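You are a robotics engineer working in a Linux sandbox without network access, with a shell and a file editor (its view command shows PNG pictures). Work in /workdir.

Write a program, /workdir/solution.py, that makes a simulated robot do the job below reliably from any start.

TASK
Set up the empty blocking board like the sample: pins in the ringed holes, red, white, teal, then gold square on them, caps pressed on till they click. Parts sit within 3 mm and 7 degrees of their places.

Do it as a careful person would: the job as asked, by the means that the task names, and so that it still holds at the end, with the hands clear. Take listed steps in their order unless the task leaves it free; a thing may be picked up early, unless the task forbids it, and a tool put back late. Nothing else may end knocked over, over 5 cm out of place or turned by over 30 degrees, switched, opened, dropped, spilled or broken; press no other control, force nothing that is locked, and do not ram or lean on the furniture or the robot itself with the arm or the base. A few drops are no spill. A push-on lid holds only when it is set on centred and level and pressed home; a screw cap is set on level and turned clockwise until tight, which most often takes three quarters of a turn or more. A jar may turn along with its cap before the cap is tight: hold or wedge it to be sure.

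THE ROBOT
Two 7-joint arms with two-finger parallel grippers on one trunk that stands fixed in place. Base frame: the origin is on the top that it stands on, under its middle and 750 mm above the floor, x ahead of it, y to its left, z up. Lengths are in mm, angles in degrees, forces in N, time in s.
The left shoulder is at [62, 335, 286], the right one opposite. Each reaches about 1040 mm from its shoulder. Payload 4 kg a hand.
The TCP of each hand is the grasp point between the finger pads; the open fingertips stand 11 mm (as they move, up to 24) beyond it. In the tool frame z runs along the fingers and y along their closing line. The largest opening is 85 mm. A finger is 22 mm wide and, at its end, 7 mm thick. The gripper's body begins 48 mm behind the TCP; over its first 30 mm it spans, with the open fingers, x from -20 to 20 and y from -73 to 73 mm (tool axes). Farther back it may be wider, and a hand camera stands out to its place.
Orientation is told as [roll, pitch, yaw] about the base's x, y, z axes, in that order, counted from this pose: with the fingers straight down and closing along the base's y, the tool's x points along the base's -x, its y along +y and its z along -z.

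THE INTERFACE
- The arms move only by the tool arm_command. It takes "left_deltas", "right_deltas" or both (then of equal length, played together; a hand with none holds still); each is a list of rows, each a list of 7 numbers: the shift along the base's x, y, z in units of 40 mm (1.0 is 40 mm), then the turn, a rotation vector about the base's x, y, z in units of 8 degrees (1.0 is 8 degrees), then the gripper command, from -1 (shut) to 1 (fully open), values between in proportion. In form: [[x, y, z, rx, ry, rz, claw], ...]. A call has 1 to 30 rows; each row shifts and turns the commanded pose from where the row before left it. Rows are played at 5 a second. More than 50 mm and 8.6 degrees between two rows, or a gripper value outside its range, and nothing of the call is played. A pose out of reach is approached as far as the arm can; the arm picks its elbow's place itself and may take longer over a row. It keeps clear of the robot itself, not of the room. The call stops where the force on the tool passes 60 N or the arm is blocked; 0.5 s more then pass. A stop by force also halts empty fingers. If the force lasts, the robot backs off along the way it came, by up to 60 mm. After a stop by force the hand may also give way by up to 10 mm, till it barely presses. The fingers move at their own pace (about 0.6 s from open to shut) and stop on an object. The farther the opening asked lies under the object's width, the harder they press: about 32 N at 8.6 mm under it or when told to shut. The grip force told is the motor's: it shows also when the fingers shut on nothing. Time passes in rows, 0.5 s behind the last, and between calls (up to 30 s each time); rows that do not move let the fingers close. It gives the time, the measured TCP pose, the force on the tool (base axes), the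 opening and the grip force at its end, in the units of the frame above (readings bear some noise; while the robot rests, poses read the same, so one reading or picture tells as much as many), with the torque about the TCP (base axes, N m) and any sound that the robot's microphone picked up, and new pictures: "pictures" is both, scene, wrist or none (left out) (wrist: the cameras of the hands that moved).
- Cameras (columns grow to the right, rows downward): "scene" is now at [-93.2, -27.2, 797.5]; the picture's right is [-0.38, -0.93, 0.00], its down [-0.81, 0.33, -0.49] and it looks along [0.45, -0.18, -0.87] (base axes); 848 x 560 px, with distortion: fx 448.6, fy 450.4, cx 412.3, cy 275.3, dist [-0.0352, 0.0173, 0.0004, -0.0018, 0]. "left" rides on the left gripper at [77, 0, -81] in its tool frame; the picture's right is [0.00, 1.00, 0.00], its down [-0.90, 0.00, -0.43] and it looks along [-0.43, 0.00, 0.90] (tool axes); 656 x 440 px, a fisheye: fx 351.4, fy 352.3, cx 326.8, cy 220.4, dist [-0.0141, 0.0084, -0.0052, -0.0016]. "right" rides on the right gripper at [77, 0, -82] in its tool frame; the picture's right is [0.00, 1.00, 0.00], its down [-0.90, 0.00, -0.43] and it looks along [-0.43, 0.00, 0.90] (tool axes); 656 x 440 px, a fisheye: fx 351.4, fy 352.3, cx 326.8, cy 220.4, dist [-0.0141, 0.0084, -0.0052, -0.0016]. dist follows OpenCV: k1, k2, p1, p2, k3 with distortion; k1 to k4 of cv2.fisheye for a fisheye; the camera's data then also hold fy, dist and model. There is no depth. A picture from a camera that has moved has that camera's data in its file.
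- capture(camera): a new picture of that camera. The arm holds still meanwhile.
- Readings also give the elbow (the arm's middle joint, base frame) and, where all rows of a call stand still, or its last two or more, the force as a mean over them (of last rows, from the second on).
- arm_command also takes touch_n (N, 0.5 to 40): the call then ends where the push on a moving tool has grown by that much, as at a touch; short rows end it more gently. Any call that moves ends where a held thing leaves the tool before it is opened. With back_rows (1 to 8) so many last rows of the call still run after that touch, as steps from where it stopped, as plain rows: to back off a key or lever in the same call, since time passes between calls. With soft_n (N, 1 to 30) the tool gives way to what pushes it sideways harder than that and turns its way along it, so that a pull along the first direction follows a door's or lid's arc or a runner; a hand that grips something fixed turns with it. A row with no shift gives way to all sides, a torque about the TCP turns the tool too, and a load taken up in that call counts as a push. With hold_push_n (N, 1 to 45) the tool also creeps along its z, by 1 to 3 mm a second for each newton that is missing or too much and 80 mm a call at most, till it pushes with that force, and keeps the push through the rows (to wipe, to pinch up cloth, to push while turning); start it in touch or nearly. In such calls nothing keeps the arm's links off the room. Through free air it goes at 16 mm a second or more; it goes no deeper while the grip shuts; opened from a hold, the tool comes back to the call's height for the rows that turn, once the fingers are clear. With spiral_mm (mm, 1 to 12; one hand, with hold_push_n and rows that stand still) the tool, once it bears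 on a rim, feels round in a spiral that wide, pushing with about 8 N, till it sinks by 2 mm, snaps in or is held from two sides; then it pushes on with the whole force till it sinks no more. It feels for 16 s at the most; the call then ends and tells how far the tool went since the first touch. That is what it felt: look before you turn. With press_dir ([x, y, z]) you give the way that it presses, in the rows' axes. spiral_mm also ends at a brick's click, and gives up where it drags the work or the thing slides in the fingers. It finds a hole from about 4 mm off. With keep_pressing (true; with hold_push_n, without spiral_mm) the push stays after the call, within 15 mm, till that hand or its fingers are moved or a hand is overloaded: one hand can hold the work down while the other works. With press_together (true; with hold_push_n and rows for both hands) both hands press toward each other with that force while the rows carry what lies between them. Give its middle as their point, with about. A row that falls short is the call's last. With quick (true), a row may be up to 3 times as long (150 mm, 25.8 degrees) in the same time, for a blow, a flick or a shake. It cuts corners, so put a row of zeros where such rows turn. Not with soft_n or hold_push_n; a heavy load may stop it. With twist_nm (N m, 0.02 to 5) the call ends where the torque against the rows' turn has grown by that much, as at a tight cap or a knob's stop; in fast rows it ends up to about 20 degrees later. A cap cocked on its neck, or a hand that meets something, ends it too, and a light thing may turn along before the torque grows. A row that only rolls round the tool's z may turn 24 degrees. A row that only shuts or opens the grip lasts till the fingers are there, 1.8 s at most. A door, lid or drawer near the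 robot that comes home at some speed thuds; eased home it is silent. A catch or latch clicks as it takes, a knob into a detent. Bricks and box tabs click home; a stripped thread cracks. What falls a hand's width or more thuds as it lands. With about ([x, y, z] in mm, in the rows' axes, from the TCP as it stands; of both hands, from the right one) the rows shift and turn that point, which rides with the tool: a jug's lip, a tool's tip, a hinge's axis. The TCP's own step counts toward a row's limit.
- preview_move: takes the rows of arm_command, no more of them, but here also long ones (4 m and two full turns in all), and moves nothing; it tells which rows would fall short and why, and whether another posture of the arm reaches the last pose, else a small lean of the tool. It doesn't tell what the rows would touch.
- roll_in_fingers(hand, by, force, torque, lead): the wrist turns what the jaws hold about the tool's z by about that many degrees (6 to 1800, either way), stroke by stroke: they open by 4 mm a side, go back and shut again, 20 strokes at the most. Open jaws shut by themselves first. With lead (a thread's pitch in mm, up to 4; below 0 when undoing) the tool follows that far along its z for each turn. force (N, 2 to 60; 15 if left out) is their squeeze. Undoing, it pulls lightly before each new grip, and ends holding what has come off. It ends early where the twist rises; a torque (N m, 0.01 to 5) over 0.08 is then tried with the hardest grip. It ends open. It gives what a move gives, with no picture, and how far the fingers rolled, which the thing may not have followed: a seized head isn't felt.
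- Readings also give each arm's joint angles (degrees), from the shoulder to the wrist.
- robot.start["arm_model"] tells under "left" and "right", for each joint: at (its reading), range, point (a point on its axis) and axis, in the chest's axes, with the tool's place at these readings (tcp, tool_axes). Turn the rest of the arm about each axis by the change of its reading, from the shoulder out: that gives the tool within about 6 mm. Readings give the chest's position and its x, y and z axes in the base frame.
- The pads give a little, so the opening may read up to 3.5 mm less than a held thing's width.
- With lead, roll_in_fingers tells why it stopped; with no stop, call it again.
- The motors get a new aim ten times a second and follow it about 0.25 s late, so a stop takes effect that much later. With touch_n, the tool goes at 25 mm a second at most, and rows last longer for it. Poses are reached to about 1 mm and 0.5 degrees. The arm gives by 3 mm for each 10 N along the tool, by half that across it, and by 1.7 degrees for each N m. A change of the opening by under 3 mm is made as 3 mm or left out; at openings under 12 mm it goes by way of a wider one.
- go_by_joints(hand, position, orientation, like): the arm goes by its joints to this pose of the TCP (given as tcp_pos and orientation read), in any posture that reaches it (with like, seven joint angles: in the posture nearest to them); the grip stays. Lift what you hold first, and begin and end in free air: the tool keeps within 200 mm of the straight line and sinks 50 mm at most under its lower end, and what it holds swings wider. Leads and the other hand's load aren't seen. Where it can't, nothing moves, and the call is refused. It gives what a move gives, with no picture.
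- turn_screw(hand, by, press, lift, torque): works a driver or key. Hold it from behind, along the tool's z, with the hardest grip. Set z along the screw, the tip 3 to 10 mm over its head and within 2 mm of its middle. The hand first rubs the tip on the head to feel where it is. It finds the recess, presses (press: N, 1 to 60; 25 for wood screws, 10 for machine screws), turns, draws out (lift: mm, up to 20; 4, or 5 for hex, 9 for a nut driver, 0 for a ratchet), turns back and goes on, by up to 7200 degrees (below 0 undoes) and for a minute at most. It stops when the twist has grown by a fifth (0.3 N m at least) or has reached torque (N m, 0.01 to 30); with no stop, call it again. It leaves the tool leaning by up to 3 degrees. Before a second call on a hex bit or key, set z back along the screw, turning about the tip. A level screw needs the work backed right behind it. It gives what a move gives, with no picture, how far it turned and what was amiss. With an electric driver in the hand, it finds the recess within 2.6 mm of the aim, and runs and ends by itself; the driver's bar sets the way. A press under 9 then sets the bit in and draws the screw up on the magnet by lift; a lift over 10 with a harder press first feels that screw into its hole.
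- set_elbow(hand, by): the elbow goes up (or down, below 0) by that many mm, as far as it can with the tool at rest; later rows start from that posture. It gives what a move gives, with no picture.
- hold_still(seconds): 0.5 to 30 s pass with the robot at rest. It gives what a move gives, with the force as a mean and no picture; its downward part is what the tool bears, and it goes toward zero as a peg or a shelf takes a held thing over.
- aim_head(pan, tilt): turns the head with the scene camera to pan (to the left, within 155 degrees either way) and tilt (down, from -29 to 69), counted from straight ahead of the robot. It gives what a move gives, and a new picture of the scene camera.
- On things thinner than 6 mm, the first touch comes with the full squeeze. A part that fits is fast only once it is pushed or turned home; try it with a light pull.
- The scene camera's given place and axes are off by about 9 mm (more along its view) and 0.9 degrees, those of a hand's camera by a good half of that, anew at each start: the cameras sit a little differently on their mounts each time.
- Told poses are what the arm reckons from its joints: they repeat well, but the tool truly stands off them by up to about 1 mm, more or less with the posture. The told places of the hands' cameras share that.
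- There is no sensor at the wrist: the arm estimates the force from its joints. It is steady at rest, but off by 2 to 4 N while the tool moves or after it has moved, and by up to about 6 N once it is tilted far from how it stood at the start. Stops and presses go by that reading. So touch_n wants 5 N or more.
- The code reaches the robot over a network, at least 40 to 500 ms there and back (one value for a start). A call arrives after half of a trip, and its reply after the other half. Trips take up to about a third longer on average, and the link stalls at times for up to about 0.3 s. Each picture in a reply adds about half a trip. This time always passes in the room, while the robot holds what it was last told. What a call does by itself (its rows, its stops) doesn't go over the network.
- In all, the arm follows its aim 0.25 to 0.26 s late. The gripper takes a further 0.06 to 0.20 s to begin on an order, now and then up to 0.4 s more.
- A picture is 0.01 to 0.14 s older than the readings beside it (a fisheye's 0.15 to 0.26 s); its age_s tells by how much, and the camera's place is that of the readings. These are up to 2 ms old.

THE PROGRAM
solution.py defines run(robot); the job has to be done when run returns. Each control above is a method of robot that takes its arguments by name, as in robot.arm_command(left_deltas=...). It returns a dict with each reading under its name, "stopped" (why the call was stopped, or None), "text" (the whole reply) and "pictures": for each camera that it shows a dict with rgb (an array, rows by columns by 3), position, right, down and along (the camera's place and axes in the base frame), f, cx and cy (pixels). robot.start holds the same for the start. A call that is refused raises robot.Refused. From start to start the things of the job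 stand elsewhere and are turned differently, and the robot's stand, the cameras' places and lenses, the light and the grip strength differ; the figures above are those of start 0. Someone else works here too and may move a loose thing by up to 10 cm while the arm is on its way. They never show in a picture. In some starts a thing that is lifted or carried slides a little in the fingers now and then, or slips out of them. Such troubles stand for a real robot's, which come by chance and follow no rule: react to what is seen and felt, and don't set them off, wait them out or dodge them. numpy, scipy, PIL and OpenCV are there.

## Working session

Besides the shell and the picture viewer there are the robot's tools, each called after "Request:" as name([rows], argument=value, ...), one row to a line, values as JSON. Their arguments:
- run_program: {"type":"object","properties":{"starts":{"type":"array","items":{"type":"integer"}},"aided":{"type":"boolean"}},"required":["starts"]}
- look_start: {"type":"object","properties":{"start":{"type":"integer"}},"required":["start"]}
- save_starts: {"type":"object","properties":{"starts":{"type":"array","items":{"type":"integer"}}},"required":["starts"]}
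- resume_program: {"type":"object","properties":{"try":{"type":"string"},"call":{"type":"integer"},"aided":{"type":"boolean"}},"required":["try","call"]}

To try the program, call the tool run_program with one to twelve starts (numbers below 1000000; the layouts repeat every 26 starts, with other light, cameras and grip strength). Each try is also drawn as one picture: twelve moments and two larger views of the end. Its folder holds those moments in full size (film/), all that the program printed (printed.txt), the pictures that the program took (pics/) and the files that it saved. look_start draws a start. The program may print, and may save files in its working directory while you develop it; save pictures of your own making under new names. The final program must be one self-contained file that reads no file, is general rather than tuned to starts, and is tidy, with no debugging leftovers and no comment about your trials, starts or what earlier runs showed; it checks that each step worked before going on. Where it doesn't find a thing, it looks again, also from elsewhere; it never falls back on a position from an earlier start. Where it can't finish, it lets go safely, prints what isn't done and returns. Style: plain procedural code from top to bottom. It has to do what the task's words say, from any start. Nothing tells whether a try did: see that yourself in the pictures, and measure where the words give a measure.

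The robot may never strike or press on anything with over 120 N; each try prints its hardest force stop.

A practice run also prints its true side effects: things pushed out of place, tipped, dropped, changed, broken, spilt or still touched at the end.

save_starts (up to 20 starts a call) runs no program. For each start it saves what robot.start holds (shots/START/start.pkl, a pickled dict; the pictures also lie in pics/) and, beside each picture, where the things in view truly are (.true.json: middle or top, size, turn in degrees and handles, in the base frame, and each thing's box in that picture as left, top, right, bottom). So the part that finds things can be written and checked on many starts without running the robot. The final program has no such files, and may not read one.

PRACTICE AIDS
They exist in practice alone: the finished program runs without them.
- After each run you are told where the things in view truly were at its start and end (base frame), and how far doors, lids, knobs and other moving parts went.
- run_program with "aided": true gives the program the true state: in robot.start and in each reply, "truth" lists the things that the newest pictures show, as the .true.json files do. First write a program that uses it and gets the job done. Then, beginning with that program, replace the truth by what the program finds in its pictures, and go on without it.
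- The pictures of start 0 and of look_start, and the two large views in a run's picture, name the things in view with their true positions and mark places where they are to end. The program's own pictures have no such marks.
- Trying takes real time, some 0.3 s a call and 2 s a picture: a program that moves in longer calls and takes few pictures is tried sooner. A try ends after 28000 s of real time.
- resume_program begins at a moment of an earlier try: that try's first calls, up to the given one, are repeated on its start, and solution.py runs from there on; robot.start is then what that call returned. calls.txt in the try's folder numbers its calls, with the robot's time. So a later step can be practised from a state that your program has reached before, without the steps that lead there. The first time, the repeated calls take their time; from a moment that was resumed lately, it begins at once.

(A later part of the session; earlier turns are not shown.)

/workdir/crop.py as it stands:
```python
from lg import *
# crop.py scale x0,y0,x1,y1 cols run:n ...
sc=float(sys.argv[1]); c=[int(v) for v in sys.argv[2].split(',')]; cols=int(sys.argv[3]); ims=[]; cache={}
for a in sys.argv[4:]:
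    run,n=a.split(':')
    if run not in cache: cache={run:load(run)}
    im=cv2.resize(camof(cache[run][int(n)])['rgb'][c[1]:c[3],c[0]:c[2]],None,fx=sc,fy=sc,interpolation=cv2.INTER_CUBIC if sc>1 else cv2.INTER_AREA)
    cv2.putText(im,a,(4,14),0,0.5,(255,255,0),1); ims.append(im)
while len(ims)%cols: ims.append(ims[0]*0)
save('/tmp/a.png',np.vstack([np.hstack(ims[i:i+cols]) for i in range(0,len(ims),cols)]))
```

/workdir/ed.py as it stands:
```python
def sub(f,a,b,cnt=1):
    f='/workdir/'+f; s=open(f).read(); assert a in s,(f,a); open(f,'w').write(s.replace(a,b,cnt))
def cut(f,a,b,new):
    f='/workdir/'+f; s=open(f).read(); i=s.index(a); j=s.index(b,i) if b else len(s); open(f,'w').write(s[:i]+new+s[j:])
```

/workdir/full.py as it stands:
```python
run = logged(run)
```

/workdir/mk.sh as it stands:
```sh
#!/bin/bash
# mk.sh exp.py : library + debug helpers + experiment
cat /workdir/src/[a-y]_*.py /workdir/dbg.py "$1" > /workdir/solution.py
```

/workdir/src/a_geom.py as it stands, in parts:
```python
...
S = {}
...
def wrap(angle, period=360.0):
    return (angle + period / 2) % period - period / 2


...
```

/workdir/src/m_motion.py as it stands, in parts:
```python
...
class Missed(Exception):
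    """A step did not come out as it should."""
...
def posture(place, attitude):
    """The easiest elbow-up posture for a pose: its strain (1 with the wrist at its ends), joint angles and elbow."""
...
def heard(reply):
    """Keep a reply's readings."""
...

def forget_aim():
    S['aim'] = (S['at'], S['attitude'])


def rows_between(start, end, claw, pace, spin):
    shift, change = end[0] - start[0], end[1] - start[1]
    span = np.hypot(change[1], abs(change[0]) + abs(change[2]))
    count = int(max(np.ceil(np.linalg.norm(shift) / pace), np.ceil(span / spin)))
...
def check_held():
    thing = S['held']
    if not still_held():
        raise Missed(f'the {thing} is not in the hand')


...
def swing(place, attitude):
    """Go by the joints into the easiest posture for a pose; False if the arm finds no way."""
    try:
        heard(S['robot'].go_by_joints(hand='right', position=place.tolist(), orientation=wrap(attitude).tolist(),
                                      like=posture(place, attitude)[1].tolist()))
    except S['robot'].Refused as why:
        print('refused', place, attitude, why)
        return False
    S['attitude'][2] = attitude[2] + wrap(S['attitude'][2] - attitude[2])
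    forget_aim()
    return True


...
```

```bash
cd /workdir && for s in 5 12 20; do grep -E "capture" runs/017_start$s/trace.txt | tail -5 | awk '{print $1}' | paste -sd' '; done; python3 crop.py 1.5 187,80,467,300 3 017_start5:103 017_start5:106 017_start5:109 017_start12:104 017_start12:107 017_start12:110 017_start20:106 017_start20:112 017_start20:118
```

```text
#84 #88 #101 #105 #109
#84 #88 #101 #105 #110
#101 #105 #109 #113 #118Traceback (most recent call last):
  File "/workdir/crop.py", line 7, in <module>
    im=cv2.resize(camof(cache[run][int(n)])['rgb'][c[1]:c[3],c[0]:c[2]],None,fx=sc,fy=sc,interpolation=cv2.INTER_CUBIC if sc>1 else cv2.INTER_AREA)
                  ~~~~~^^^^^^^^^^^^^^^^^^^^
  File "/workdir/lg.py", line 9, in camof
    def camof(e,fix=None): return mounted(dict(toned(e['pics']['right'],e['tones']),opening=e['reply'].get('right_gripper_width',30)), e['fix'] if fix is None else fix)
                                                     ~^^^^^^^^
KeyError: 'pics'
```

View /tmp/a.png

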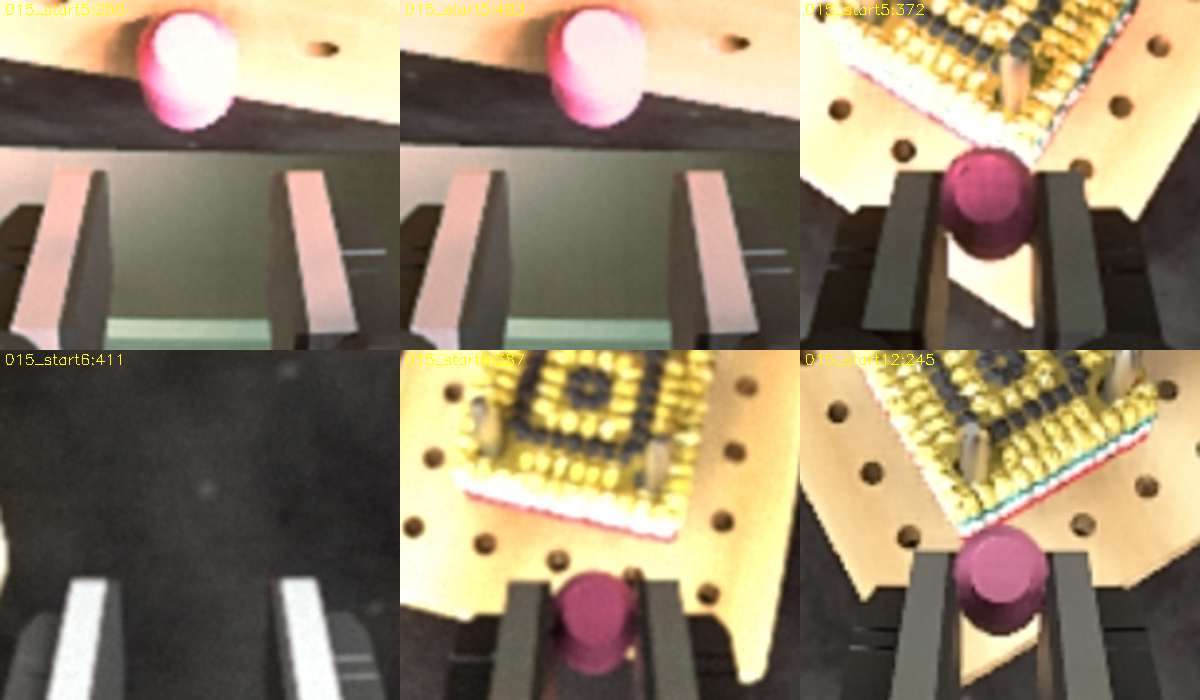

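```bash
cd /workdir && python3 crop.py 1.5 187,80,467,300 3 017_start5:101 017_start5:105 017_start5:109 017_start12:101 017_start12:105 017_start12:110 017_start20:101 017_start20:109 017_start20:118
```

```text
(no output)
```

View /tmp/a.png

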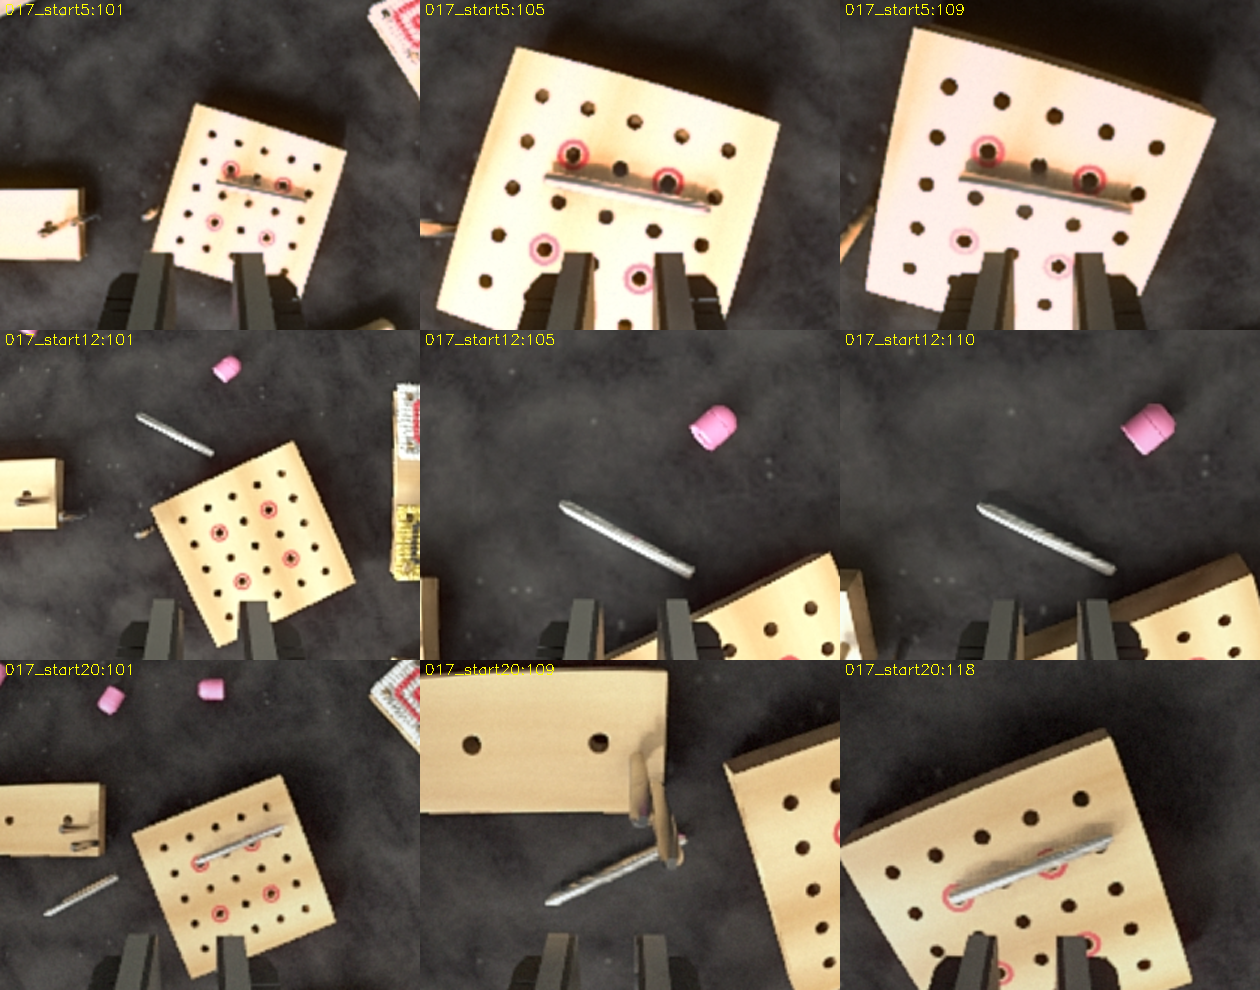

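```bash
cd /workdir && python3 - <<'E'
from ed import *
f='src/m_motion.py'
sub(f,'''        heard(S['robot'].go_by_joints(hand='right', position=place.tolist(), orientation=wrap(attitude).tolist(),
                                      like=posture(place, attitude)[1].tolist()))
''','''        reply = heard(S['robot'].go_by_joints(hand='right', position=place.tolist(), orientation=wrap(attitude).tolist(),
                                              like=posture(place, attitude)[1].tolist()))
''')
sub(f,'''    forget_aim()
    return True
''','''    forget_aim()
    if S['held']:
        check_held()
    if reply['stopped']:
        raise Missed('the arm was stopped on its way')
    return True
''')
E
./mk.sh full.py
```

```text
(no output)
```

Request:
run_program(starts=[209,210,216,222,223,224,225,226,227,228,229,230], aided=true)

```text
start 209: the program ran to its end; ended at 1344 s after 714 calls; force stops 0; side effects: block cap is still touched; picture: runs/018_start209/film.png
truly, at the start (base frame, mm): blocking board middle [401.0, -162.0, 11.0], turned 23.0 degrees; blocking pin middle [506.0, -68.0, 36.0], turned 31.0 degrees; blocking pin middle [545.0, -45.0, 36.0], turned 31.0 degrees; blocking pin middle [583.0, -22.0, 36.0], turned 31.0 degrees; blocking pin middle [622.0, 2.0, 36.0], turned 31.0 degrees; granny square middle [232.0, -386.0, 19.0], turned 60.0 degrees; granny square middle [355.0, -354.0, 19.0], turned 60.0 degrees; granny square middle [310.0, -432.0, 19.0], turned 60.0 degrees; granny square middle [277.0, -309.0, 19.0], turned 60.0 degrees; pin cap middle [447.0, -299.0, 7.0], turned 66.0 degrees; pin cap middle [436.0, -18.0, 7.0], turned -99.0 degrees; pin cap middle [672.0, 66.0, 7.0], turned -5.0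 degrees; pin cap middle [702.0, -29.0, 7.0], turned -80.0 degrees; pin rack middle [564.0, -33.0, 10.0], turned 31.0 degrees; drying stand middle [294.0, -370.0, 8.0], turned 60.0 degrees; rubber stamp middle [382.0, 28.0, 39.0], turned 45.0 degrees
truly, at the end (base frame, mm): blocking board middle [401.0, -162.0, 11.0], turned 23.0 degrees; blocking pin middle [426.0, -172.0, 38.0], turned 31.0 degrees; blocking pin middle [391.0, -187.0, 38.0], turned 31.0 degrees; blocking pin middle [412.0, -137.0, 38.0], turned 32.0 degrees; blocking pin middle [377.0, -152.0, 38.0], turned 31.0 degrees; granny square middle [402.0, -162.0, 25.0], turned 23.0 degrees; granny square middle [402.0, -162.0, 31.0], turned 113.0 degrees; granny square middle [402.0, -162.0, 37.0], turned 113.0 degrees; granny square middle [402.0, -162.0, 43.0], turned 23.0 degrees; pin cap middle [413.0, -138.0, 93.0], turned 170.0 degrees; pin cap middle [459.0, -85.0, 7.0], turned -21.0 degrees; pin cap middle [391.0, -187.0, 69.0], turned 143.0 degrees; pin cap middle [426.0, -172.0, 69.0], turned 144.0 degrees; zero key middle [260.0, -72.0, 25.0], slid to -0.0 (shut 0.0, open 2.0); rubber stamp middle [382.0, 28.0, 39.0], turned 45.0 degrees; count key middle [232.0, -100.0, 25.0], slid to -0.0 (shut 0.0, open 2.0)
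truly, parts that move: zero key slides from 0 (shut) to 2 (open) mm: -0 at the start, -0 to -0 on the way, -0 at the end; count key slides from 0 (shut) to 2 (open) mm: -0 at the start, -0 to -0 on the way, -0 at the end; kitchen scale tare button slides from 0 (shut) to 2 (open) mm: -0 at the start, -0 to -0 on the way, -0 at the end
Trying again: the cap no longer lies there.
Trying again: the cap did not go into its place.
Trying again: the cap did not go into its place.
Trying again: the cap did not go into its place.
Trying again: the cap did not go into its place.
Trying again: the cap did not go into its place.
Traceback Traceback (most recent call last):
  File "solution.py", line 1484, in inner
    job(Logged(robot))
    ~~~^^^^^^^^^^^^^^^
  File "solution.py", line 1444, in run
    persist(press_cap, persist(mount_cap))
                       ~~~~~~~^^^^^^^^^^^
  File "solution.py", line 1422, in persist
    return step(*details)
  File "solution.py", line 1366, in mount_cap
    thread(mouth, attitude, 5, 1.3)
    ~~~~~~^^^^^^^^^^^^^^^^^^^^^^^^^
  File "solution.py", line 719, in thread
    raise Missed(f"the {S['held']} did not go into its place")
<run_path>.Missed: the cap did not go into its place

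real 2409

start 210: the program ran to its end; ended at 821 s after 494 calls; force stops 0; side effects: none; picture: runs/018_start210/film.png
truly, at the start (base frame, mm): blocking board middle [466.0, -252.0, 11.0], turned 24.0 degrees; blocking pin middle [474.0, -60.0, 36.0], turned 30.0 degrees; blocking pin middle [513.0, -37.0, 36.0], turned 30.0 degrees; blocking pin middle [552.0, -15.0, 36.0], turned 30.0 degrees; blocking pin middle [591.0, 8.0, 36.0], turned 30.0 degrees; granny square middle [236.0, -362.0, 19.0], turned 63.0 degrees; granny square middle [357.0, -322.0, 19.0], turned 63.0 degrees; granny square middle [317.0, -403.0, 19.0], turned 63.0 degrees; granny square middle [277.0, -282.0, 19.0], turned 63.0 degrees; pin cap middle [392.0, -170.0, 7.0], turned 105.0 degrees; pin cap middle [332.0, -114.0, 7.0], turned 150.0 degrees; pin cap middle [587.0, -78.0, 7.0], turned -94.0 degrees; pin cap middle [610.0, -128.0, 7.0], turned -118.0 degrees; rubber stamp middle [382.0, 28.0, 39.0], turned 45.0 degrees; zero key middle [260.0, -72.0, 25.0], slid to -0.0 (shut 0.0, open 2.0); index card middle [290.0, 120.0, 0.0], turned 135.0 degrees
truly, at the end (base frame, mm): blocking board middle [466.0, -252.0, 11.0], turned 24.0 degrees; blocking pin middle [490.0, -261.0, 38.0], turned 32.0 degrees; blocking pin middle [456.0, -277.0, 38.0], turned 30.0 degrees; blocking pin middle [475.0, -226.0, 38.0], turned 3.0 degrees; blocking pin middle [440.0, -242.0, 38.0], turned 57.0 degrees; granny square middle [466.0, -251.0, 25.0], turned 25.0 degrees; granny square middle [466.0, -252.0, 31.0], turned 24.0 degrees; granny square middle [467.0, -252.0, 37.0], turned 24.0 degrees; granny square middle [466.0, -251.0, 43.0], turned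 114.0 degrees; pin cap middle [440.0, -242.0, 69.0], turned 95.0 degrees; pin cap middle [475.0, -226.0, 69.0], turned 90.0 degrees; pin cap middle [456.0, -277.0, 69.0], turned 135.0 degrees; pin cap middle [490.0, -261.0, 69.0], turned 126.0 degrees; drying stand middle [297.0, -342.0, 8.0], turned 63.0 degrees; pin rack middle [532.0, -26.0, 10.0], turned 30.0 degrees; zero key middle [260.0, -72.0, 25.0], slid to -0.0 (shut 0.0, open 2.0)
truly, parts that move: zero key slides from 0 (shut) to 2 (open) mm: -0 at the start, -0 to -0 on the way, -0 at the end; count key slides from 0 (shut) to 2 (open) mm: -0 at the start, -0 to -0 on the way, -0 at the end; kitchen scale tare button slides from 0 (shut) to 2 (open) mm: -0 at the start, -0 to -0 on the way, -0 at the end
Trying again: the arm fell short.
Trying again: the cap no longer lies there.
Done.
real 1462

start 216: the program ran to its end; ended at 614 s after 388 calls; force stops 0; side effects: none; picture: runs/018_start216/film.png
truly, at the start (base frame, mm): blocking board middle [356.0, -164.0, 11.0], turned 48.0 degrees; blocking pin middle [452.0, -92.0, 36.0], turned 39.0 degrees; blocking pin middle [487.0, -64.0, 36.0], turned 39.0 degrees; blocking pin middle [522.0, -36.0, 36.0], turned 39.0 degrees; blocking pin middle [557.0, -8.0, 36.0], turned 39.0 degrees; granny square middle [192.0, -323.0, 19.0], turned 23.0 degrees; granny square middle [310.0, -372.0, 19.0], turned 23.0 degrees; granny square middle [227.0, -406.0, 19.0], turned 23.0 degrees; granny square middle [275.0, -289.0, 19.0], turned 23.0 degrees; pin cap middle [418.0, -348.0, 7.0], turned -80.0 degrees; pin cap middle [626.0, -169.0, 7.0], turned -130.0 degrees; pin cap middle [630.0, -1.0, 7.0], turned -54.0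 degrees; pin cap middle [471.0, -256.0, 7.0], turned 46.0 degrees; rubber stamp middle [382.0, 28.0, 39.0], turned 45.0 degrees; zero key middle [260.0, -72.0, 25.0], slid to -0.0 (shut 0.0, open 2.0); count key middle [232.0, -100.0, 25.0], slid to -0.0 (shut 0.0, open 2.0)
truly, at the end (base frame, mm): blocking board middle [356.0, -164.0, 11.0], turned 48.0 degrees; blocking pin middle [357.0, -191.0, 38.0], turned 65.0 degrees; blocking pin middle [382.0, -163.0, 38.0], turned 38.0 degrees; blocking pin middle [329.0, -166.0, 38.0], turned 26.0 degrees; blocking pin middle [354.0, -137.0, 38.0], turned 39.0 degrees; granny square middle [356.0, -164.0, 25.0], turned 138.0 degrees; granny square middle [356.0, -164.0, 31.0], turned 49.0 degrees; granny square middle [356.0, -164.0, 37.0], turned 49.0 degrees; granny square middle [356.0, -164.0, 43.0], turned 49.0 degrees; pin cap middle [355.0, -137.0, 70.0], turned 114.0 degrees; pin cap middle [382.0, -163.0, 69.0], turned 113.0 degrees; pin cap middle [357.0, -191.0, 69.0], turned 117.0 degrees; pin cap middle [329.0, -165.0, 70.0], turned 148.0 degrees; zero key middle [260.0, -72.0, 25.0], slid to -0.0 (shut 0.0, open 2.0); count key middle [232.0, -100.0, 25.0], slid to -0.0 (shut 0.0, open 2.0); row counter middle [233.0, -78.0, 12.0], turned 45.0 degrees
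truly, parts that move: zero key slides from 0 (shut) to 2 (open) mm: -0 at the start, -0 to -0 on the way, -0 at the end; count key slides from 0 (shut) to 2 (open) mm: -0 at the start, -0 to -0 on the way, -0 at the end; press ram slides from 0 (shut) to 24 (open) mm: -0 at the start, -0 to -0 on the way, -0 at the end; kitchen scale tare button slides from 0 (shut) to 2 (open) mm: -0 at the start, -0 to -0 on the way, -0 at the end
Done.
real 1100

start 222: the program ran to its end; ended at 724 s after 427 calls; force stops 0; side effects: none; picture: runs/018_start222/film.png
truly, at the start (base frame, mm): blocking board middle [387.0, -139.0, 11.0], turned -47.0 degrees; blocking pin middle [475.0, -22.0, 36.0], turned 41.0 degrees; blocking pin middle [509.0, 7.0, 36.0], turned 41.0 degrees; blocking pin middle [542.0, 37.0, 36.0], turned 41.0 degrees; blocking pin middle [576.0, 67.0, 36.0], turned 41.0 degrees; granny square middle [186.0, -360.0, 19.0], turned 49.0 degrees; granny square middle [313.0, -352.0, 19.0], turned 49.0 degrees; granny square middle [254.0, -419.0, 19.0], turned 49.0 degrees; granny square middle [246.0, -292.0, 19.0], turned 49.0 degrees; pin cap middle [573.0, -74.0, 7.0], turned -174.0 degrees; pin cap middle [514.0, -140.0, 7.0], turned -107.0 degrees; pin cap middle [552.0, -164.0, 7.0], turned -107.0 degrees; pin cap middle [431.0, -259.0, 7.0], turned -36.0 degrees; rubber stamp middle [382.0, 28.0, 39.0], turned 45.0 degrees; zero key middle [260.0, -72.0, 25.0], slid to -0.0 (shut 0.0, open 2.0); count key middle [232.0, -100.0, 25.0], slid to -0.0 (shut 0.0, open 2.0)
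truly, at the end (base frame, mm): blocking board middle [387.0, -139.0, 11.0], turned -47.0 degrees; blocking pin middle [386.0, -166.0, 38.0], turned 41.0 degrees; blocking pin middle [414.0, -140.0, 38.0], turned 41.0 degrees; blocking pin middle [360.0, -138.0, 38.0], turned 41.0 degrees; blocking pin middle [388.0, -112.0, 38.0], turned 41.0 degrees; granny square middle [388.0, -139.0, 25.0], turned 43.0 degrees; granny square middle [388.0, -139.0, 31.0], turned 43.0 degrees; granny square middle [388.0, -139.0, 37.0], turned 43.0 degrees; granny square middle [388.0, -139.0, 43.0], turned 43.0 degrees; pin cap middle [386.0, -166.0, 69.0], turned 113.0 degrees; pin cap middle [414.0, -140.0, 69.0], turned 112.0 degrees; pin cap middle [360.0, -138.0, 69.0], turned 113.0 degrees; pin cap middle [388.0, -112.0, 70.0], turned 152.0 degrees; zero key middle [260.0, -72.0, 25.0], slid to -0.0 (shut 0.0, open 2.0); count key middle [232.0, -100.0, 25.0], slid to -0.0 (shut 0.0, open 2.0); rubber stamp middle [382.0, 28.0, 39.0], turned 45.0 degrees
truly, parts that move: zero key slides from 0 (shut) to 2 (open) mm: -0 at the start, -0 to -0 on the way, -0 at the end; count key slides from 0 (shut) to 2 (open) mm: -0 at the start, -0 to -0 on the way, -0 at the end; press lever turns from 0 (shut) to 65 (open) degrees: -0 at the start, -0 to -0 on the way, -0 at the end; kitchen scale tare button slides from 0 (shut) to 2 (open) mm: -0 at the start, -0 to -0 on the way, -0 at the end
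Done.
real 1302

start 223: the program ran to its end; ended at 789 s after 436 calls; force stops 0; side effects: none; picture: runs/018_start223/film.png
truly, at the start (base frame, mm): blocking board middle [394.0, -153.0, 11.0], turned -18.0 degrees; blocking pin middle [538.0, -73.0, 36.0], turned 49.0 degrees; blocking pin middle [567.0, -39.0, 36.0], turned 49.0 degrees; blocking pin middle [597.0, -5.0, 36.0], turned 49.0 degrees; blocking pin middle [627.0, 28.0, 36.0], turned 49.0 degrees; granny square middle [241.0, -367.0, 19.0], turned 52.0 degrees; granny square middle [367.0, -351.0, 19.0], turned 52.0 degrees; granny square middle [312.0, -422.0, 19.0], turned 52.0 degrees; granny square middle [296.0, -296.0, 19.0], turned 52.0 degrees; pin cap middle [439.0, -306.0, 7.0], turned 107.0 degrees; pin cap middle [444.0, -17.0, 7.0], turned 9.0 degrees; pin cap middle [639.0, -71.0, 7.0], turned -3.0 degrees; pin cap middle [498.0, -114.0, 7.0], turned 1.0 degrees; rubber stamp middle [382.0, 28.0, 39.0], turned 45.0 degrees; pin rack middle [582.0, -22.0, 10.0], turned 49.0 degrees; kitchen scale tare button middle [559.0, 197.0, 19.0], slid to -0.0 (shut 0.0, open 2.0)
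truly, at the end (base frame, mm): blocking board middle [394.0, -153.0, 11.0], turned -18.0 degrees; blocking pin middle [406.0, -177.0, 38.0], turned 49.0 degrees; blocking pin middle [418.0, -141.0, 38.0], turned 48.0 degrees; blocking pin middle [370.0, -165.0, 38.0], turned 49.0 degrees; blocking pin middle [382.0, -129.0, 38.0], turned 48.0 degrees; granny square middle [394.0, -153.0, 25.0], turned -18.0 degrees; granny square middle [394.0, -152.0, 31.0], turned -18.0 degrees; granny square middle [395.0, -153.0, 37.0], turned -18.0 degrees; granny square middle [395.0, -153.0, 43.0], turned -18.0 degrees; pin cap middle [418.0, -141.0, 69.0], turned 112.0 degrees; pin cap middle [382.0, -129.0, 69.0], turned 148.0 degrees; pin cap middle [370.0, -165.0, 69.0], turned 21.0 degrees; pin cap middle [406.0, -177.0, 69.0], turned 143.0 degrees; zero key middle [260.0, -72.0, 25.0], slid to -0.0 (shut 0.0, open 2.0); count key middle [232.0, -100.0, 25.0], slid to -0.0 (shut 0.0, open 2.0); rubber stamp middle [382.0, 28.0, 39.0], turned 45.0 degrees
truly, parts that move: kitchen scale tare button slides from 0 (shut) to 2 (open) mm: -0 at the start, -0 to -0 on the way, -0 at the end; zero key slides from 0 (shut) to 2 (open) mm: -0 at the start, -0 to -0 on the way, -0 at the end; count key slides from 0 (shut) to 2 (open) mm: -0 at the start, -0 to -0 on the way, -0 at the end
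Trying again: the cap no longer lies there.
Done.
real 1354

start 224: the program ran to its end; ended at 674 s after 393 calls; force stops 0; side effects: none; picture: runs/018_start224/film.png
truly, at the start (base frame, mm): blocking board middle [504.0, -214.0, 11.0], turned 24.0 degrees; blocking pin middle [484.0, -67.0, 36.0], turned 45.0 degrees; blocking pin middle [516.0, -35.0, 36.0], turned 45.0 degrees; blocking pin middle [547.0, -3.0, 36.0], turned 45.0 degrees; blocking pin middle [579.0, 29.0, 36.0], turned 45.0 degrees; granny square middle [253.0, -332.0, 19.0], turned 30.0 degrees; granny square middle [376.0, -364.0, 19.0], turned 30.0 degrees; granny square middle [299.0, -410.0, 19.0], turned 30.0 degrees; granny square middle [331.0, -287.0, 19.0], turned 30.0 degrees; pin cap middle [726.0, -58.0, 7.0], turned 171.0 degrees; pin cap middle [636.0, -37.0, 7.0], turned -5.0 degrees; pin cap middle [617.0, -158.0, 7.0], turned 92.0 degrees; pin cap middle [405.0, -266.0, 7.0], turned 76.0 degrees; rubber stamp middle [382.0, 28.0, 39.0], turned 45.0 degrees; pin rack middle [532.0, -19.0, 10.0], turned 45.0 degrees; kitchen scale middle [460.0, 219.0, 9.0], turned 45.0 degrees
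truly, at the end (base frame, mm): blocking board middle [505.0, -214.0, 11.0], turned 24.0 degrees; blocking pin middle [530.0, -224.0, 38.0], turned 45.0 degrees; blocking pin middle [495.0, -239.0, 38.0], turned 45.0 degrees; blocking pin middle [515.0, -189.0, 38.0], turned 45.0 degrees; blocking pin middle [480.0, -204.0, 38.0], turned 44.0 degrees; granny square middle [506.0, -214.0, 25.0], turned 24.0 degrees; granny square middle [506.0, -214.0, 31.0], turned 24.0 degrees; granny square middle [506.0, -213.0, 37.0], turned -66.0 degrees; granny square middle [506.0, -213.0, 43.0], turned -66.0 degrees; pin cap middle [515.0, -189.0, 69.0], turned 99.0 degrees; pin cap middle [530.0, -224.0, 69.0], turned 131.0 degrees; pin cap middle [495.0, -239.0, 69.0], turned 100.0 degrees; pin cap middle [480.0, -205.0, 69.0], turned 99.0 degrees; pin rack middle [532.0, -18.0, 10.0], turned 45.0 degrees; drying stand middle [315.0, -348.0, 8.0], turned 30.0 degrees; rubber stamp middle [382.0, 28.0, 39.0], turned 45.0 degrees
truly, parts that move: zero key slides from 0 (shut) to 2 (open) mm: -0 at the start, -0 to -0 on the way, -0 at the end; count key slides from 0 (shut) to 2 (open) mm: -0 at the start, -0 to -0 on the way, -0 at the end; kitchen scale tare button slides from 0 (shut) to 2 (open) mm: -0 at the start, -0 to -0 on the way, -0 at the end
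Done.
real 1226

start 225: the program ran to its end; ended at 712 s after 406 calls; force stops 0; side effects: none; picture: runs/018_start225/film.png
truly, at the start (base frame, mm): blocking board middle [369.0, -174.0, 11.0], turned 52.0 degrees; blocking pin middle [492.0, -42.0, 36.0], turned 16.0 degrees; blocking pin middle [535.0, -29.0, 36.0], turned 16.0 degrees; blocking pin middle [578.0, -17.0, 36.0], turned 16.0 degrees; blocking pin middle [621.0, -4.0, 36.0], turned 16.0 degrees; granny square middle [197.0, -329.0, 19.0], turned 33.0 degrees; granny square middle [321.0, -355.0, 19.0], turned 33.0 degrees; granny square middle [245.0, -404.0, 19.0], turned 33.0 degrees; granny square middle [272.0, -280.0, 19.0], turned 33.0 degrees; pin cap middle [625.0, -144.0, 7.0], turned 96.0 degrees; pin cap middle [428.0, -280.0, 7.0], turned -170.0 degrees; pin cap middle [481.0, -267.0, 7.0], turned 174.0 degrees; pin cap middle [462.0, -137.0, 7.0], turned 89.0 degrees; pin rack middle [557.0, -23.0, 10.0], turned 16.0 degrees; rubber stamp middle [382.0, 28.0, 39.0], turned 45.0 degrees; kitchen scale tare button middle [559.0, 197.0, 19.0], slid to -0.0 (shut 0.0, open 2.0)
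truly, at the end (base frame, mm): blocking board middle [369.0, -175.0, 11.0], turned 52.0 degrees; blocking pin middle [373.0, -201.0, 38.0], turned 19.0 degrees; blocking pin middle [396.0, -171.0, 38.0], turned 17.0 degrees; blocking pin middle [343.0, -178.0, 38.0], turned -5.0 degrees; blocking pin middle [366.0, -148.0, 38.0], turned 17.0 degrees; granny square middle [370.0, -175.0, 25.0], turned 142.0 degrees; granny square middle [369.0, -174.0, 31.0], turned 52.0 degrees; granny square middle [370.0, -174.0, 37.0], turned 142.0 degrees; granny square middle [370.0, -174.0, 43.0], turned 52.0 degrees; pin cap middle [373.0, -201.0, 69.0], turned 147.0 degrees; pin cap middle [366.0, -148.0, 69.0], turned 112.0 degrees; pin cap middle [343.0, -178.0, 69.0], turned 110.0 degrees; pin cap middle [396.0, -171.0, 70.0], turned 144.0 degrees; zero key middle [260.0, -72.0, 25.0], slid to -0.0 (shut 0.0, open 2.0); count key middle [232.0, -100.0, 25.0], slid to -0.0 (shut 0.0, open 2.0); row counter middle [233.0, -78.0, 12.0], turned 45.0 degrees
truly, parts that move: kitchen scale tare button slides from 0 (shut) to 2 (open) mm: -0 at the start, -0 to -0 on the way, -0 at the end; press ram slides from 0 (shut) to 24 (open) mm: -0 at the start, -0 to -0 on the way, -0 at the end; zero key slides from 0 (shut) to 2 (open) mm: -0 at the start, -0 to -0 on the way, -0 at the end; count key slides from 0 (shut) to 2 (open) mm: -0 at the start, -0 to -0 on the way, -0 at the end
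Done.
real 1257

start 226: the program ran to its end; ended at 625 s after 430 calls; force stops 0; side effects: none; picture: runs/018_start226/film.png
truly, at the start (base frame, mm): blocking board middle [430.0, -234.0, 11.0], turned -97.0 degrees; blocking pin middle [539.0, -130.0, 36.0], turned 78.0 degrees; blocking pin middle [548.0, -86.0, 36.0], turned 78.0 degrees; blocking pin middle [558.0, -42.0, 36.0], turned 78.0 degrees; blocking pin middle [568.0, 2.0, 36.0], turned 78.0 degrees; granny square middle [204.0, -329.0, 19.0], turned 26.0 degrees; granny square middle [324.0, -371.0, 19.0], turned 26.0 degrees; granny square middle [243.0, -410.0, 19.0], turned 26.0 degrees; granny square middle [285.0, -290.0, 19.0], turned 26.0 degrees; pin cap middle [601.0, -164.0, 7.0], turned 110.0 degrees; pin cap middle [647.0, 94.0, 7.0], turned 149.0 degrees; pin cap middle [578.0, -205.0, 7.0], turned -106.0 degrees; pin cap middle [398.0, 93.0, 7.0], turned -116.0 degrees; kitchen scale tare button middle [559.0, 197.0, 19.0], slid to -0.0 (shut 0.0, open 2.0); rubber stamp middle [382.0, 28.0, 39.0], turned 45.0 degrees; pin rack middle [553.0, -64.0, 10.0], turned 78.0 degrees
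truly, at the end (base frame, mm): blocking board middle [430.0, -234.0, 11.0], turned -97.0 degrees; blocking pin middle [447.0, -255.0, 38.0], turned 78.0 degrees; blocking pin middle [451.0, -218.0, 38.0], turned 77.0 degrees; blocking pin middle [409.0, -251.0, 38.0], turned 77.0 degrees; blocking pin middle [414.0, -213.0, 38.0], turned 77.0 degrees; granny square middle [430.0, -234.0, 25.0], turned 83.0 degrees; granny square middle [430.0, -234.0, 31.0], turned -6.0 degrees; granny square middle [431.0, -234.0, 37.0], turned -6.0 degrees; granny square middle [431.0, -234.0, 43.0], turned -6.0 degrees; pin cap middle [447.0, -255.0, 70.0], turned 94.0 degrees; pin cap middle [451.0, -217.0, 70.0], turned 93.0 degrees; pin cap middle [409.0, -251.0, 69.0], turned 95.0 degrees; pin cap middle [414.0, -213.0, 70.0], turned 136.0 degrees; pin rack middle [553.0, -64.0, 10.0], turned 77.0 degrees; zero key middle [260.0, -72.0, 25.0], slid to -0.0 (shut 0.0, open 2.0); drying stand middle [264.0, -350.0, 8.0], turned 26.0 degrees
truly, parts that move: kitchen scale tare button slides from 0 (shut) to 2 (open) mm: -0 at the start, -0 to -0 on the way, -0 at the end; press lever turns from 0 (shut) to 65 (open) degrees: -0 at the start, -0 to -0 on the way, -0 at the end; zero key slides from 0 (shut) to 2 (open) mm: -0 at the start, -0 to -0 on the way, -0 at the end; count key slides from 0 (shut) to 2 (open) mm: -0 at the start, -0 to -0 on the way, -0 at the end
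Done.
real 1152

start 227: the program ran to its end; ended at 597 s after 405 calls; force stops 0; side effects: none; picture: runs/018_start227/film.png
truly, at the start (base frame, mm): blocking board middle [441.0, -250.0, 11.0], turned 139.0 degrees; blocking pin middle [536.0, -120.0, 36.0], turned 82.0 degrees; blocking pin middle [542.0, -75.0, 36.0], turned 82.0 degrees; blocking pin middle [549.0, -31.0, 36.0], turned 82.0 degrees; blocking pin middle [555.0, 14.0, 36.0], turned 82.0 degrees; granny square middle [189.0, -344.0, 19.0], turned 63.0 degrees; granny square middle [310.0, -304.0, 19.0], turned 63.0 degrees; granny square middle [270.0, -384.0, 19.0], turned 63.0 degrees; granny square middle [229.0, -263.0, 19.0], turned 63.0 degrees; pin cap middle [369.0, -85.0, 7.0], turned -32.0 degrees; pin cap middle [590.0, -171.0, 7.0], turned -40.0 degrees; pin cap middle [465.0, 25.0, 7.0], turned 178.0 degrees; pin cap middle [478.0, -157.0, 7.0], turned -131.0 degrees; rubber stamp middle [382.0, 28.0, 39.0], turned 45.0 degrees; zero key middle [260.0, -72.0, 25.0], slid to -0.0 (shut 0.0, open 2.0); count key middle [232.0, -100.0, 25.0], slid to -0.0 (shut 0.0, open 2.0)
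truly, at the end (base frame, mm): blocking board middle [441.0, -250.0, 11.0], turned 139.0 degrees; blocking pin middle [468.0, -248.0, 38.0], turned 82.0 degrees; blocking pin middle [442.0, -277.0, 38.0], turned 81.0 degrees; blocking pin middle [440.0, -223.0, 38.0], turned 82.0 degrees; blocking pin middle [414.0, -251.0, 38.0], turned 81.0 degrees; granny square middle [441.0, -249.0, 25.0], turned -41.0 degrees; granny square middle [442.0, -250.0, 31.0], turned 138.0 degrees; granny square middle [442.0, -250.0, 37.0], turned 138.0 degrees; granny square middle [442.0, -249.0, 43.0], turned 138.0 degrees; pin cap middle [441.0, -223.0, 69.0], turned 130.0 degrees; pin cap middle [414.0, -251.0, 70.0], turned 129.0 degrees; pin cap middle [442.0, -277.0, 69.0], turned 95.0 degrees; pin cap middle [468.0, -248.0, 69.0], turned 95.0 degrees; pin rack middle [546.0, -52.0, 10.0], turned 82.0 degrees; drying stand middle [250.0, -324.0, 8.0], turned 63.0 degrees; zero key middle [260.0, -72.0, 25.0], slid to -0.0 (shut 0.0, open 2.0)
truly, parts that move: zero key slides from 0 (shut) to 2 (open) mm: -0 at the start, -0 to -0 on the way, -0 at the end; count key slides from 0 (shut) to 2 (open) mm: -0 at the start, -0 to -0 on the way, -0 at the end; press ram slides from 0 (shut) to 24 (open) mm: -0 at the start, -0 to -0 on the way, -0 at the end; kitchen scale tare button slides from 0 (shut) to 2 (open) mm: -0 at the start, -0 to -0 on the way, -0 at the end
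Done.
real 1093

start 228: the program ran to its end; ended at 673 s after 391 calls; force stops 0; side effects: none; picture: runs/018_start228/film.png
truly, at the start (base frame, mm): blocking board middle [371.0, -150.0, 11.0], turned 57.0 degrees; blocking pin middle [491.0, -116.0, 36.0], turned 34.0 degrees; blocking pin middle [528.0, -90.0, 36.0], turned 34.0 degrees; blocking pin middle [565.0, -65.0, 36.0], turned 34.0 degrees; blocking pin middle [603.0, -40.0, 36.0], turned 34.0 degrees; granny square middle [232.0, -413.0, 19.0], turned 80.0 degrees; granny square middle [337.0, -341.0, 19.0], turned 80.0 degrees; granny square middle [321.0, -429.0, 19.0], turned 80.0 degrees; granny square middle [248.0, -325.0, 19.0], turned 80.0 degrees; pin cap middle [318.0, -32.0, 7.0], turned 7.0 degrees; pin cap middle [610.0, -172.0, 7.0], turned -85.0 degrees; pin cap middle [463.0, -252.0, 7.0], turned 36.0 degrees; pin cap middle [518.0, -203.0, 7.0], turned 94.0 degrees; rubber stamp middle [382.0, 28.0, 39.0], turned 45.0 degrees; zero key middle [260.0, -72.0, 25.0], slid to -0.0 (shut 0.0, open 2.0); count key middle [232.0, -100.0, 25.0], slid to -0.0 (shut 0.0, open 2.0)
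truly, at the end (base frame, mm): blocking board middle [371.0, -150.0, 11.0], turned 57.0 degrees; blocking pin middle [376.0, -176.0, 38.0], turned 37.0 degrees; blocking pin middle [397.0, -145.0, 38.0], turned 41.0 degrees; blocking pin middle [345.0, -156.0, 38.0], turned 35.0 degrees; blocking pin middle [366.0, -124.0, 38.0], turned 34.0 degrees; granny square middle [372.0, -150.0, 25.0], turned 57.0 degrees; granny square middle [371.0, -150.0, 31.0], turned 147.0 degrees; granny square middle [372.0, -150.0, 37.0], turned 147.0 degrees; granny square middle [372.0, -150.0, 43.0], turned 57.0 degrees; pin cap middle [366.0, -124.0, 69.0], turned 149.0 degrees; pin cap middle [376.0, -176.0, 70.0], turned 146.0 degrees; pin cap middle [345.0, -156.0, 69.0], turned 115.0 degrees; pin cap middle [397.0, -145.0, 69.0], turned 113.0 degrees; zero key middle [260.0, -72.0, 25.0], slid to -0.0 (shut 0.0, open 2.0); count key middle [232.0, -100.0, 25.0], slid to -0.0 (shut 0.0, open 2.0); row counter middle [233.0, -78.0, 12.0], turned 45.0 degrees
truly, parts that move: zero key slides from 0 (shut) to 2 (open) mm: -0 at the start, -0 to -0 on the way, -0 at the end; count key slides from 0 (shut) to 2 (open) mm: -0 at the start, -0 to -0 on the way, -0 at the end; kitchen scale tare button slides from 0 (shut) to 2 (open) mm: -0 at the start, -0 to -0 on the way, -0 at the end; press lever turns from 0 (shut) to 65 (open) degrees: -0 at the start, -0 to -0 on the way, -0 at the end
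Done.
real 1165

start 229: the program ran to its end; ended at 632 s after 395 calls; force stops 0; side effects: none; picture: runs/018_start229/film.png
truly, at the start (base frame, mm): blocking board middle [381.0, -189.0, 11.0], turned -162.0 degrees; blocking pin middle [531.0, -107.0, 36.0], turned 59.0 degrees; blocking pin middle [554.0, -68.0, 36.0], turned 59.0 degrees; blocking pin middle [577.0, -30.0, 36.0], turned 59.0 degrees; blocking pin middle [600.0, 9.0, 36.0], turned 59.0 degrees; granny square middle [188.0, -323.0, 19.0], turned 39.0 degrees; granny square middle [315.0, -338.0, 19.0], turned 39.0 degrees; granny square middle [245.0, -394.0, 19.0], turned 39.0 degrees; granny square middle [259.0, -267.0, 19.0], turned 39.0 degrees; pin cap middle [505.0, -214.0, 7.0], turned -19.0 degrees; pin cap middle [387.0, -397.0, 7.0], turned -98.0 degrees; pin cap middle [444.0, 72.0, 7.0], turned -126.0 degrees; pin cap middle [709.0, -75.0, 7.0], turned 114.0 degrees; pin rack middle [565.0, -49.0, 10.0], turned 59.0 degrees; rubber stamp middle [382.0, 28.0, 39.0], turned 45.0 degrees; kitchen scale tare button middle [559.0, 197.0, 19.0], slid to -0.0 (shut 0.0, open 2.0)
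truly, at the end (base frame, mm): blocking board middle [382.0, -189.0, 11.0], turned -162.0 degrees; blocking pin middle [405.0, -202.0, 38.0], turned 59.0 degrees; blocking pin middle [369.0, -213.0, 38.0], turned 59.0 degrees; blocking pin middle [394.0, -165.0, 38.0], turned 59.0 degrees; blocking pin middle [357.0, -177.0, 38.0], turned 59.0 degrees; granny square middle [382.0, -189.0, 25.0], turned 107.0 degrees; granny square middle [382.0, -190.0, 31.0], turned 18.0 degrees; granny square middle [382.0, -190.0, 37.0], turned 18.0 degrees; granny square middle [382.0, -189.0, 43.0], turned 18.0 degrees; pin cap middle [369.0, -213.0, 69.0], turned 127.0 degrees; pin cap middle [394.0, -165.0, 69.0], turned 106.0 degrees; pin cap middle [357.0, -177.0, 69.0], turned 108.0 degrees; pin cap middle [405.0, -202.0, 69.0], turned 142.0 degrees; zero key middle [260.0, -72.0, 25.0], slid to -0.0 (shut 0.0, open 2.0); count key middle [232.0, -100.0, 25.0], slid to -0.0 (shut 0.0, open 2.0); row counter middle [233.0, -78.0, 12.0], turned 45.0 degrees
truly, parts that move: kitchen scale tare button slides from 0 (shut) to 2 (open) mm: -0 at the start, -0 to -0 on the way, -0 at the end; zero key slides from 0 (shut) to 2 (open) mm: -0 at the start, -0 to -0 on the way, -0 at the end; count key slides from 0 (shut) to 2 (open) mm: -0 at the start, -0 to -0 on the way, -0 at the end
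Done.
real 1155

start 230: the program ran to its end; ended at 1127 s after 791 calls; force stops 0; side effects: none; picture: runs/018_start230/film.png
truly, at the start (base frame, mm): blocking board middle [396.0, -236.0, 11.0], turned 141.0 degrees; blocking pin middle [506.0, -82.0, 36.0], turned 46.0 degrees; blocking pin middle [537.0, -50.0, 36.0], turned 46.0 degrees; blocking pin middle [568.0, -17.0, 36.0], turned 46.0 degrees; blocking pin middle [599.0, 16.0, 36.0], turned 46.0 degrees; granny square middle [185.0, -381.0, 19.0], turned 64.0 degrees; granny square middle [306.0, -340.0, 19.0], turned 64.0 degrees; granny square middle [266.0, -421.0, 19.0], turned 64.0 degrees; granny square middle [225.0, -300.0, 19.0], turned 64.0 degrees; pin cap middle [470.0, -121.0, 7.0], turned -151.0 degrees; pin cap middle [282.0, -123.0, 7.0], turned 151.0 degrees; pin cap middle [644.0, -96.0, 7.0], turned 47.0 degrees; pin cap middle [714.0, -6.0, 7.0], turned 69.0 degrees; pin rack middle [552.0, -33.0, 10.0], turned 46.0 degrees; rubber stamp middle [382.0, 28.0, 39.0], turned 45.0 degrees; kitchen scale tare button middle [559.0, 197.0, 19.0], slid to -0.0 (shut 0.0, open 2.0)
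truly, at the end (base frame, mm): blocking board middle [396.0, -236.0, 11.0], turned 141.0 degrees; blocking pin middle [398.0, -263.0, 38.0], turned 46.0 degrees; blocking pin middle [422.0, -234.0, 38.0], turned 46.0 degrees; blocking pin middle [369.0, -239.0, 38.0], turned 46.0 degrees; blocking pin middle [393.0, -209.0, 38.0], turned 46.0 degrees; granny square middle [396.0, -237.0, 25.0], turned 51.0 degrees; granny square middle [396.0, -237.0, 31.0], turned 140.0 degrees; granny square middle [396.0, -237.0, 37.0], turned 140.0 degrees; granny square middle [396.0, -236.0, 43.0], turned 50.0 degrees; pin cap middle [398.0, -263.0, 70.0], turned 133.0 degrees; pin cap middle [544.0, -20.0, 29.0], turned 132.0 degrees; pin cap middle [519.0, -65.0, 27.0], turned -128.0 degrees; pin cap middle [553.0, -32.0, 27.0], turned 116.0 degrees; pin rack middle [552.0, -34.0, 10.0], turned 46.0 degrees; rubber stamp middle [382.0, 28.0, 39.0], turned 45.0 degrees; kitchen scale tare button middle [559.0, 197.0, 19.0], slid to -0.0 (shut 0.0, open 2.0)
truly, parts that move: kitchen scale tare button slides from 0 (shut) to 2 (open) mm: -0 at the start, -0 to -0 on the way, -0 at the end; press lever turns from 0 (shut) to 65 (open) degrees: -0 at the start, -0 to -0 on the way, -0 at the end; zero key slides from 0 (shut) to 2 (open) mm: -0 at the start, -0 to -0 on the way, -0 at the end; count key slides from 0 (shut) to 2 (open) mm: -0 at the start, -0 to -0 on the way, -0 at the end
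Trying again: the cap did not stay on the rack.
Trying again: the cap did not stay on the rack.
Trying again: the cap did not stay on the rack.
Trying again: no loose cap was found.
Trying again: no loose cap was found.
Trying again: no loose cap was found.
Trying again: no loose cap was found.
Traceback Traceback (most recent call last):
  File "solution.py", line 1484, in inner
    job(Logged(robot))
    ~~~^^^^^^^^^^^^^^^
  File "solution.py", line 1444, in run
    persist(press_cap, persist(mount_cap))
                       ~~~~~~~^^^^^^^^^^^
  File "solution.py", line 1422, in persist
    return step(*details)
  File "solution.py", line 1352, in mount_cap
    take_cap()
    ~~~~~~~~^^
  File "solution.py", line 1328, in take_cap
    middle = lay_on_rack(*find_cap())
                          ~~~~~~~~^^
  File "solution.py", line 1248, in find_cap
    raise Missed('no loose cap was found')
<run_path>.Missed: no loose cap was found

real 1877
```

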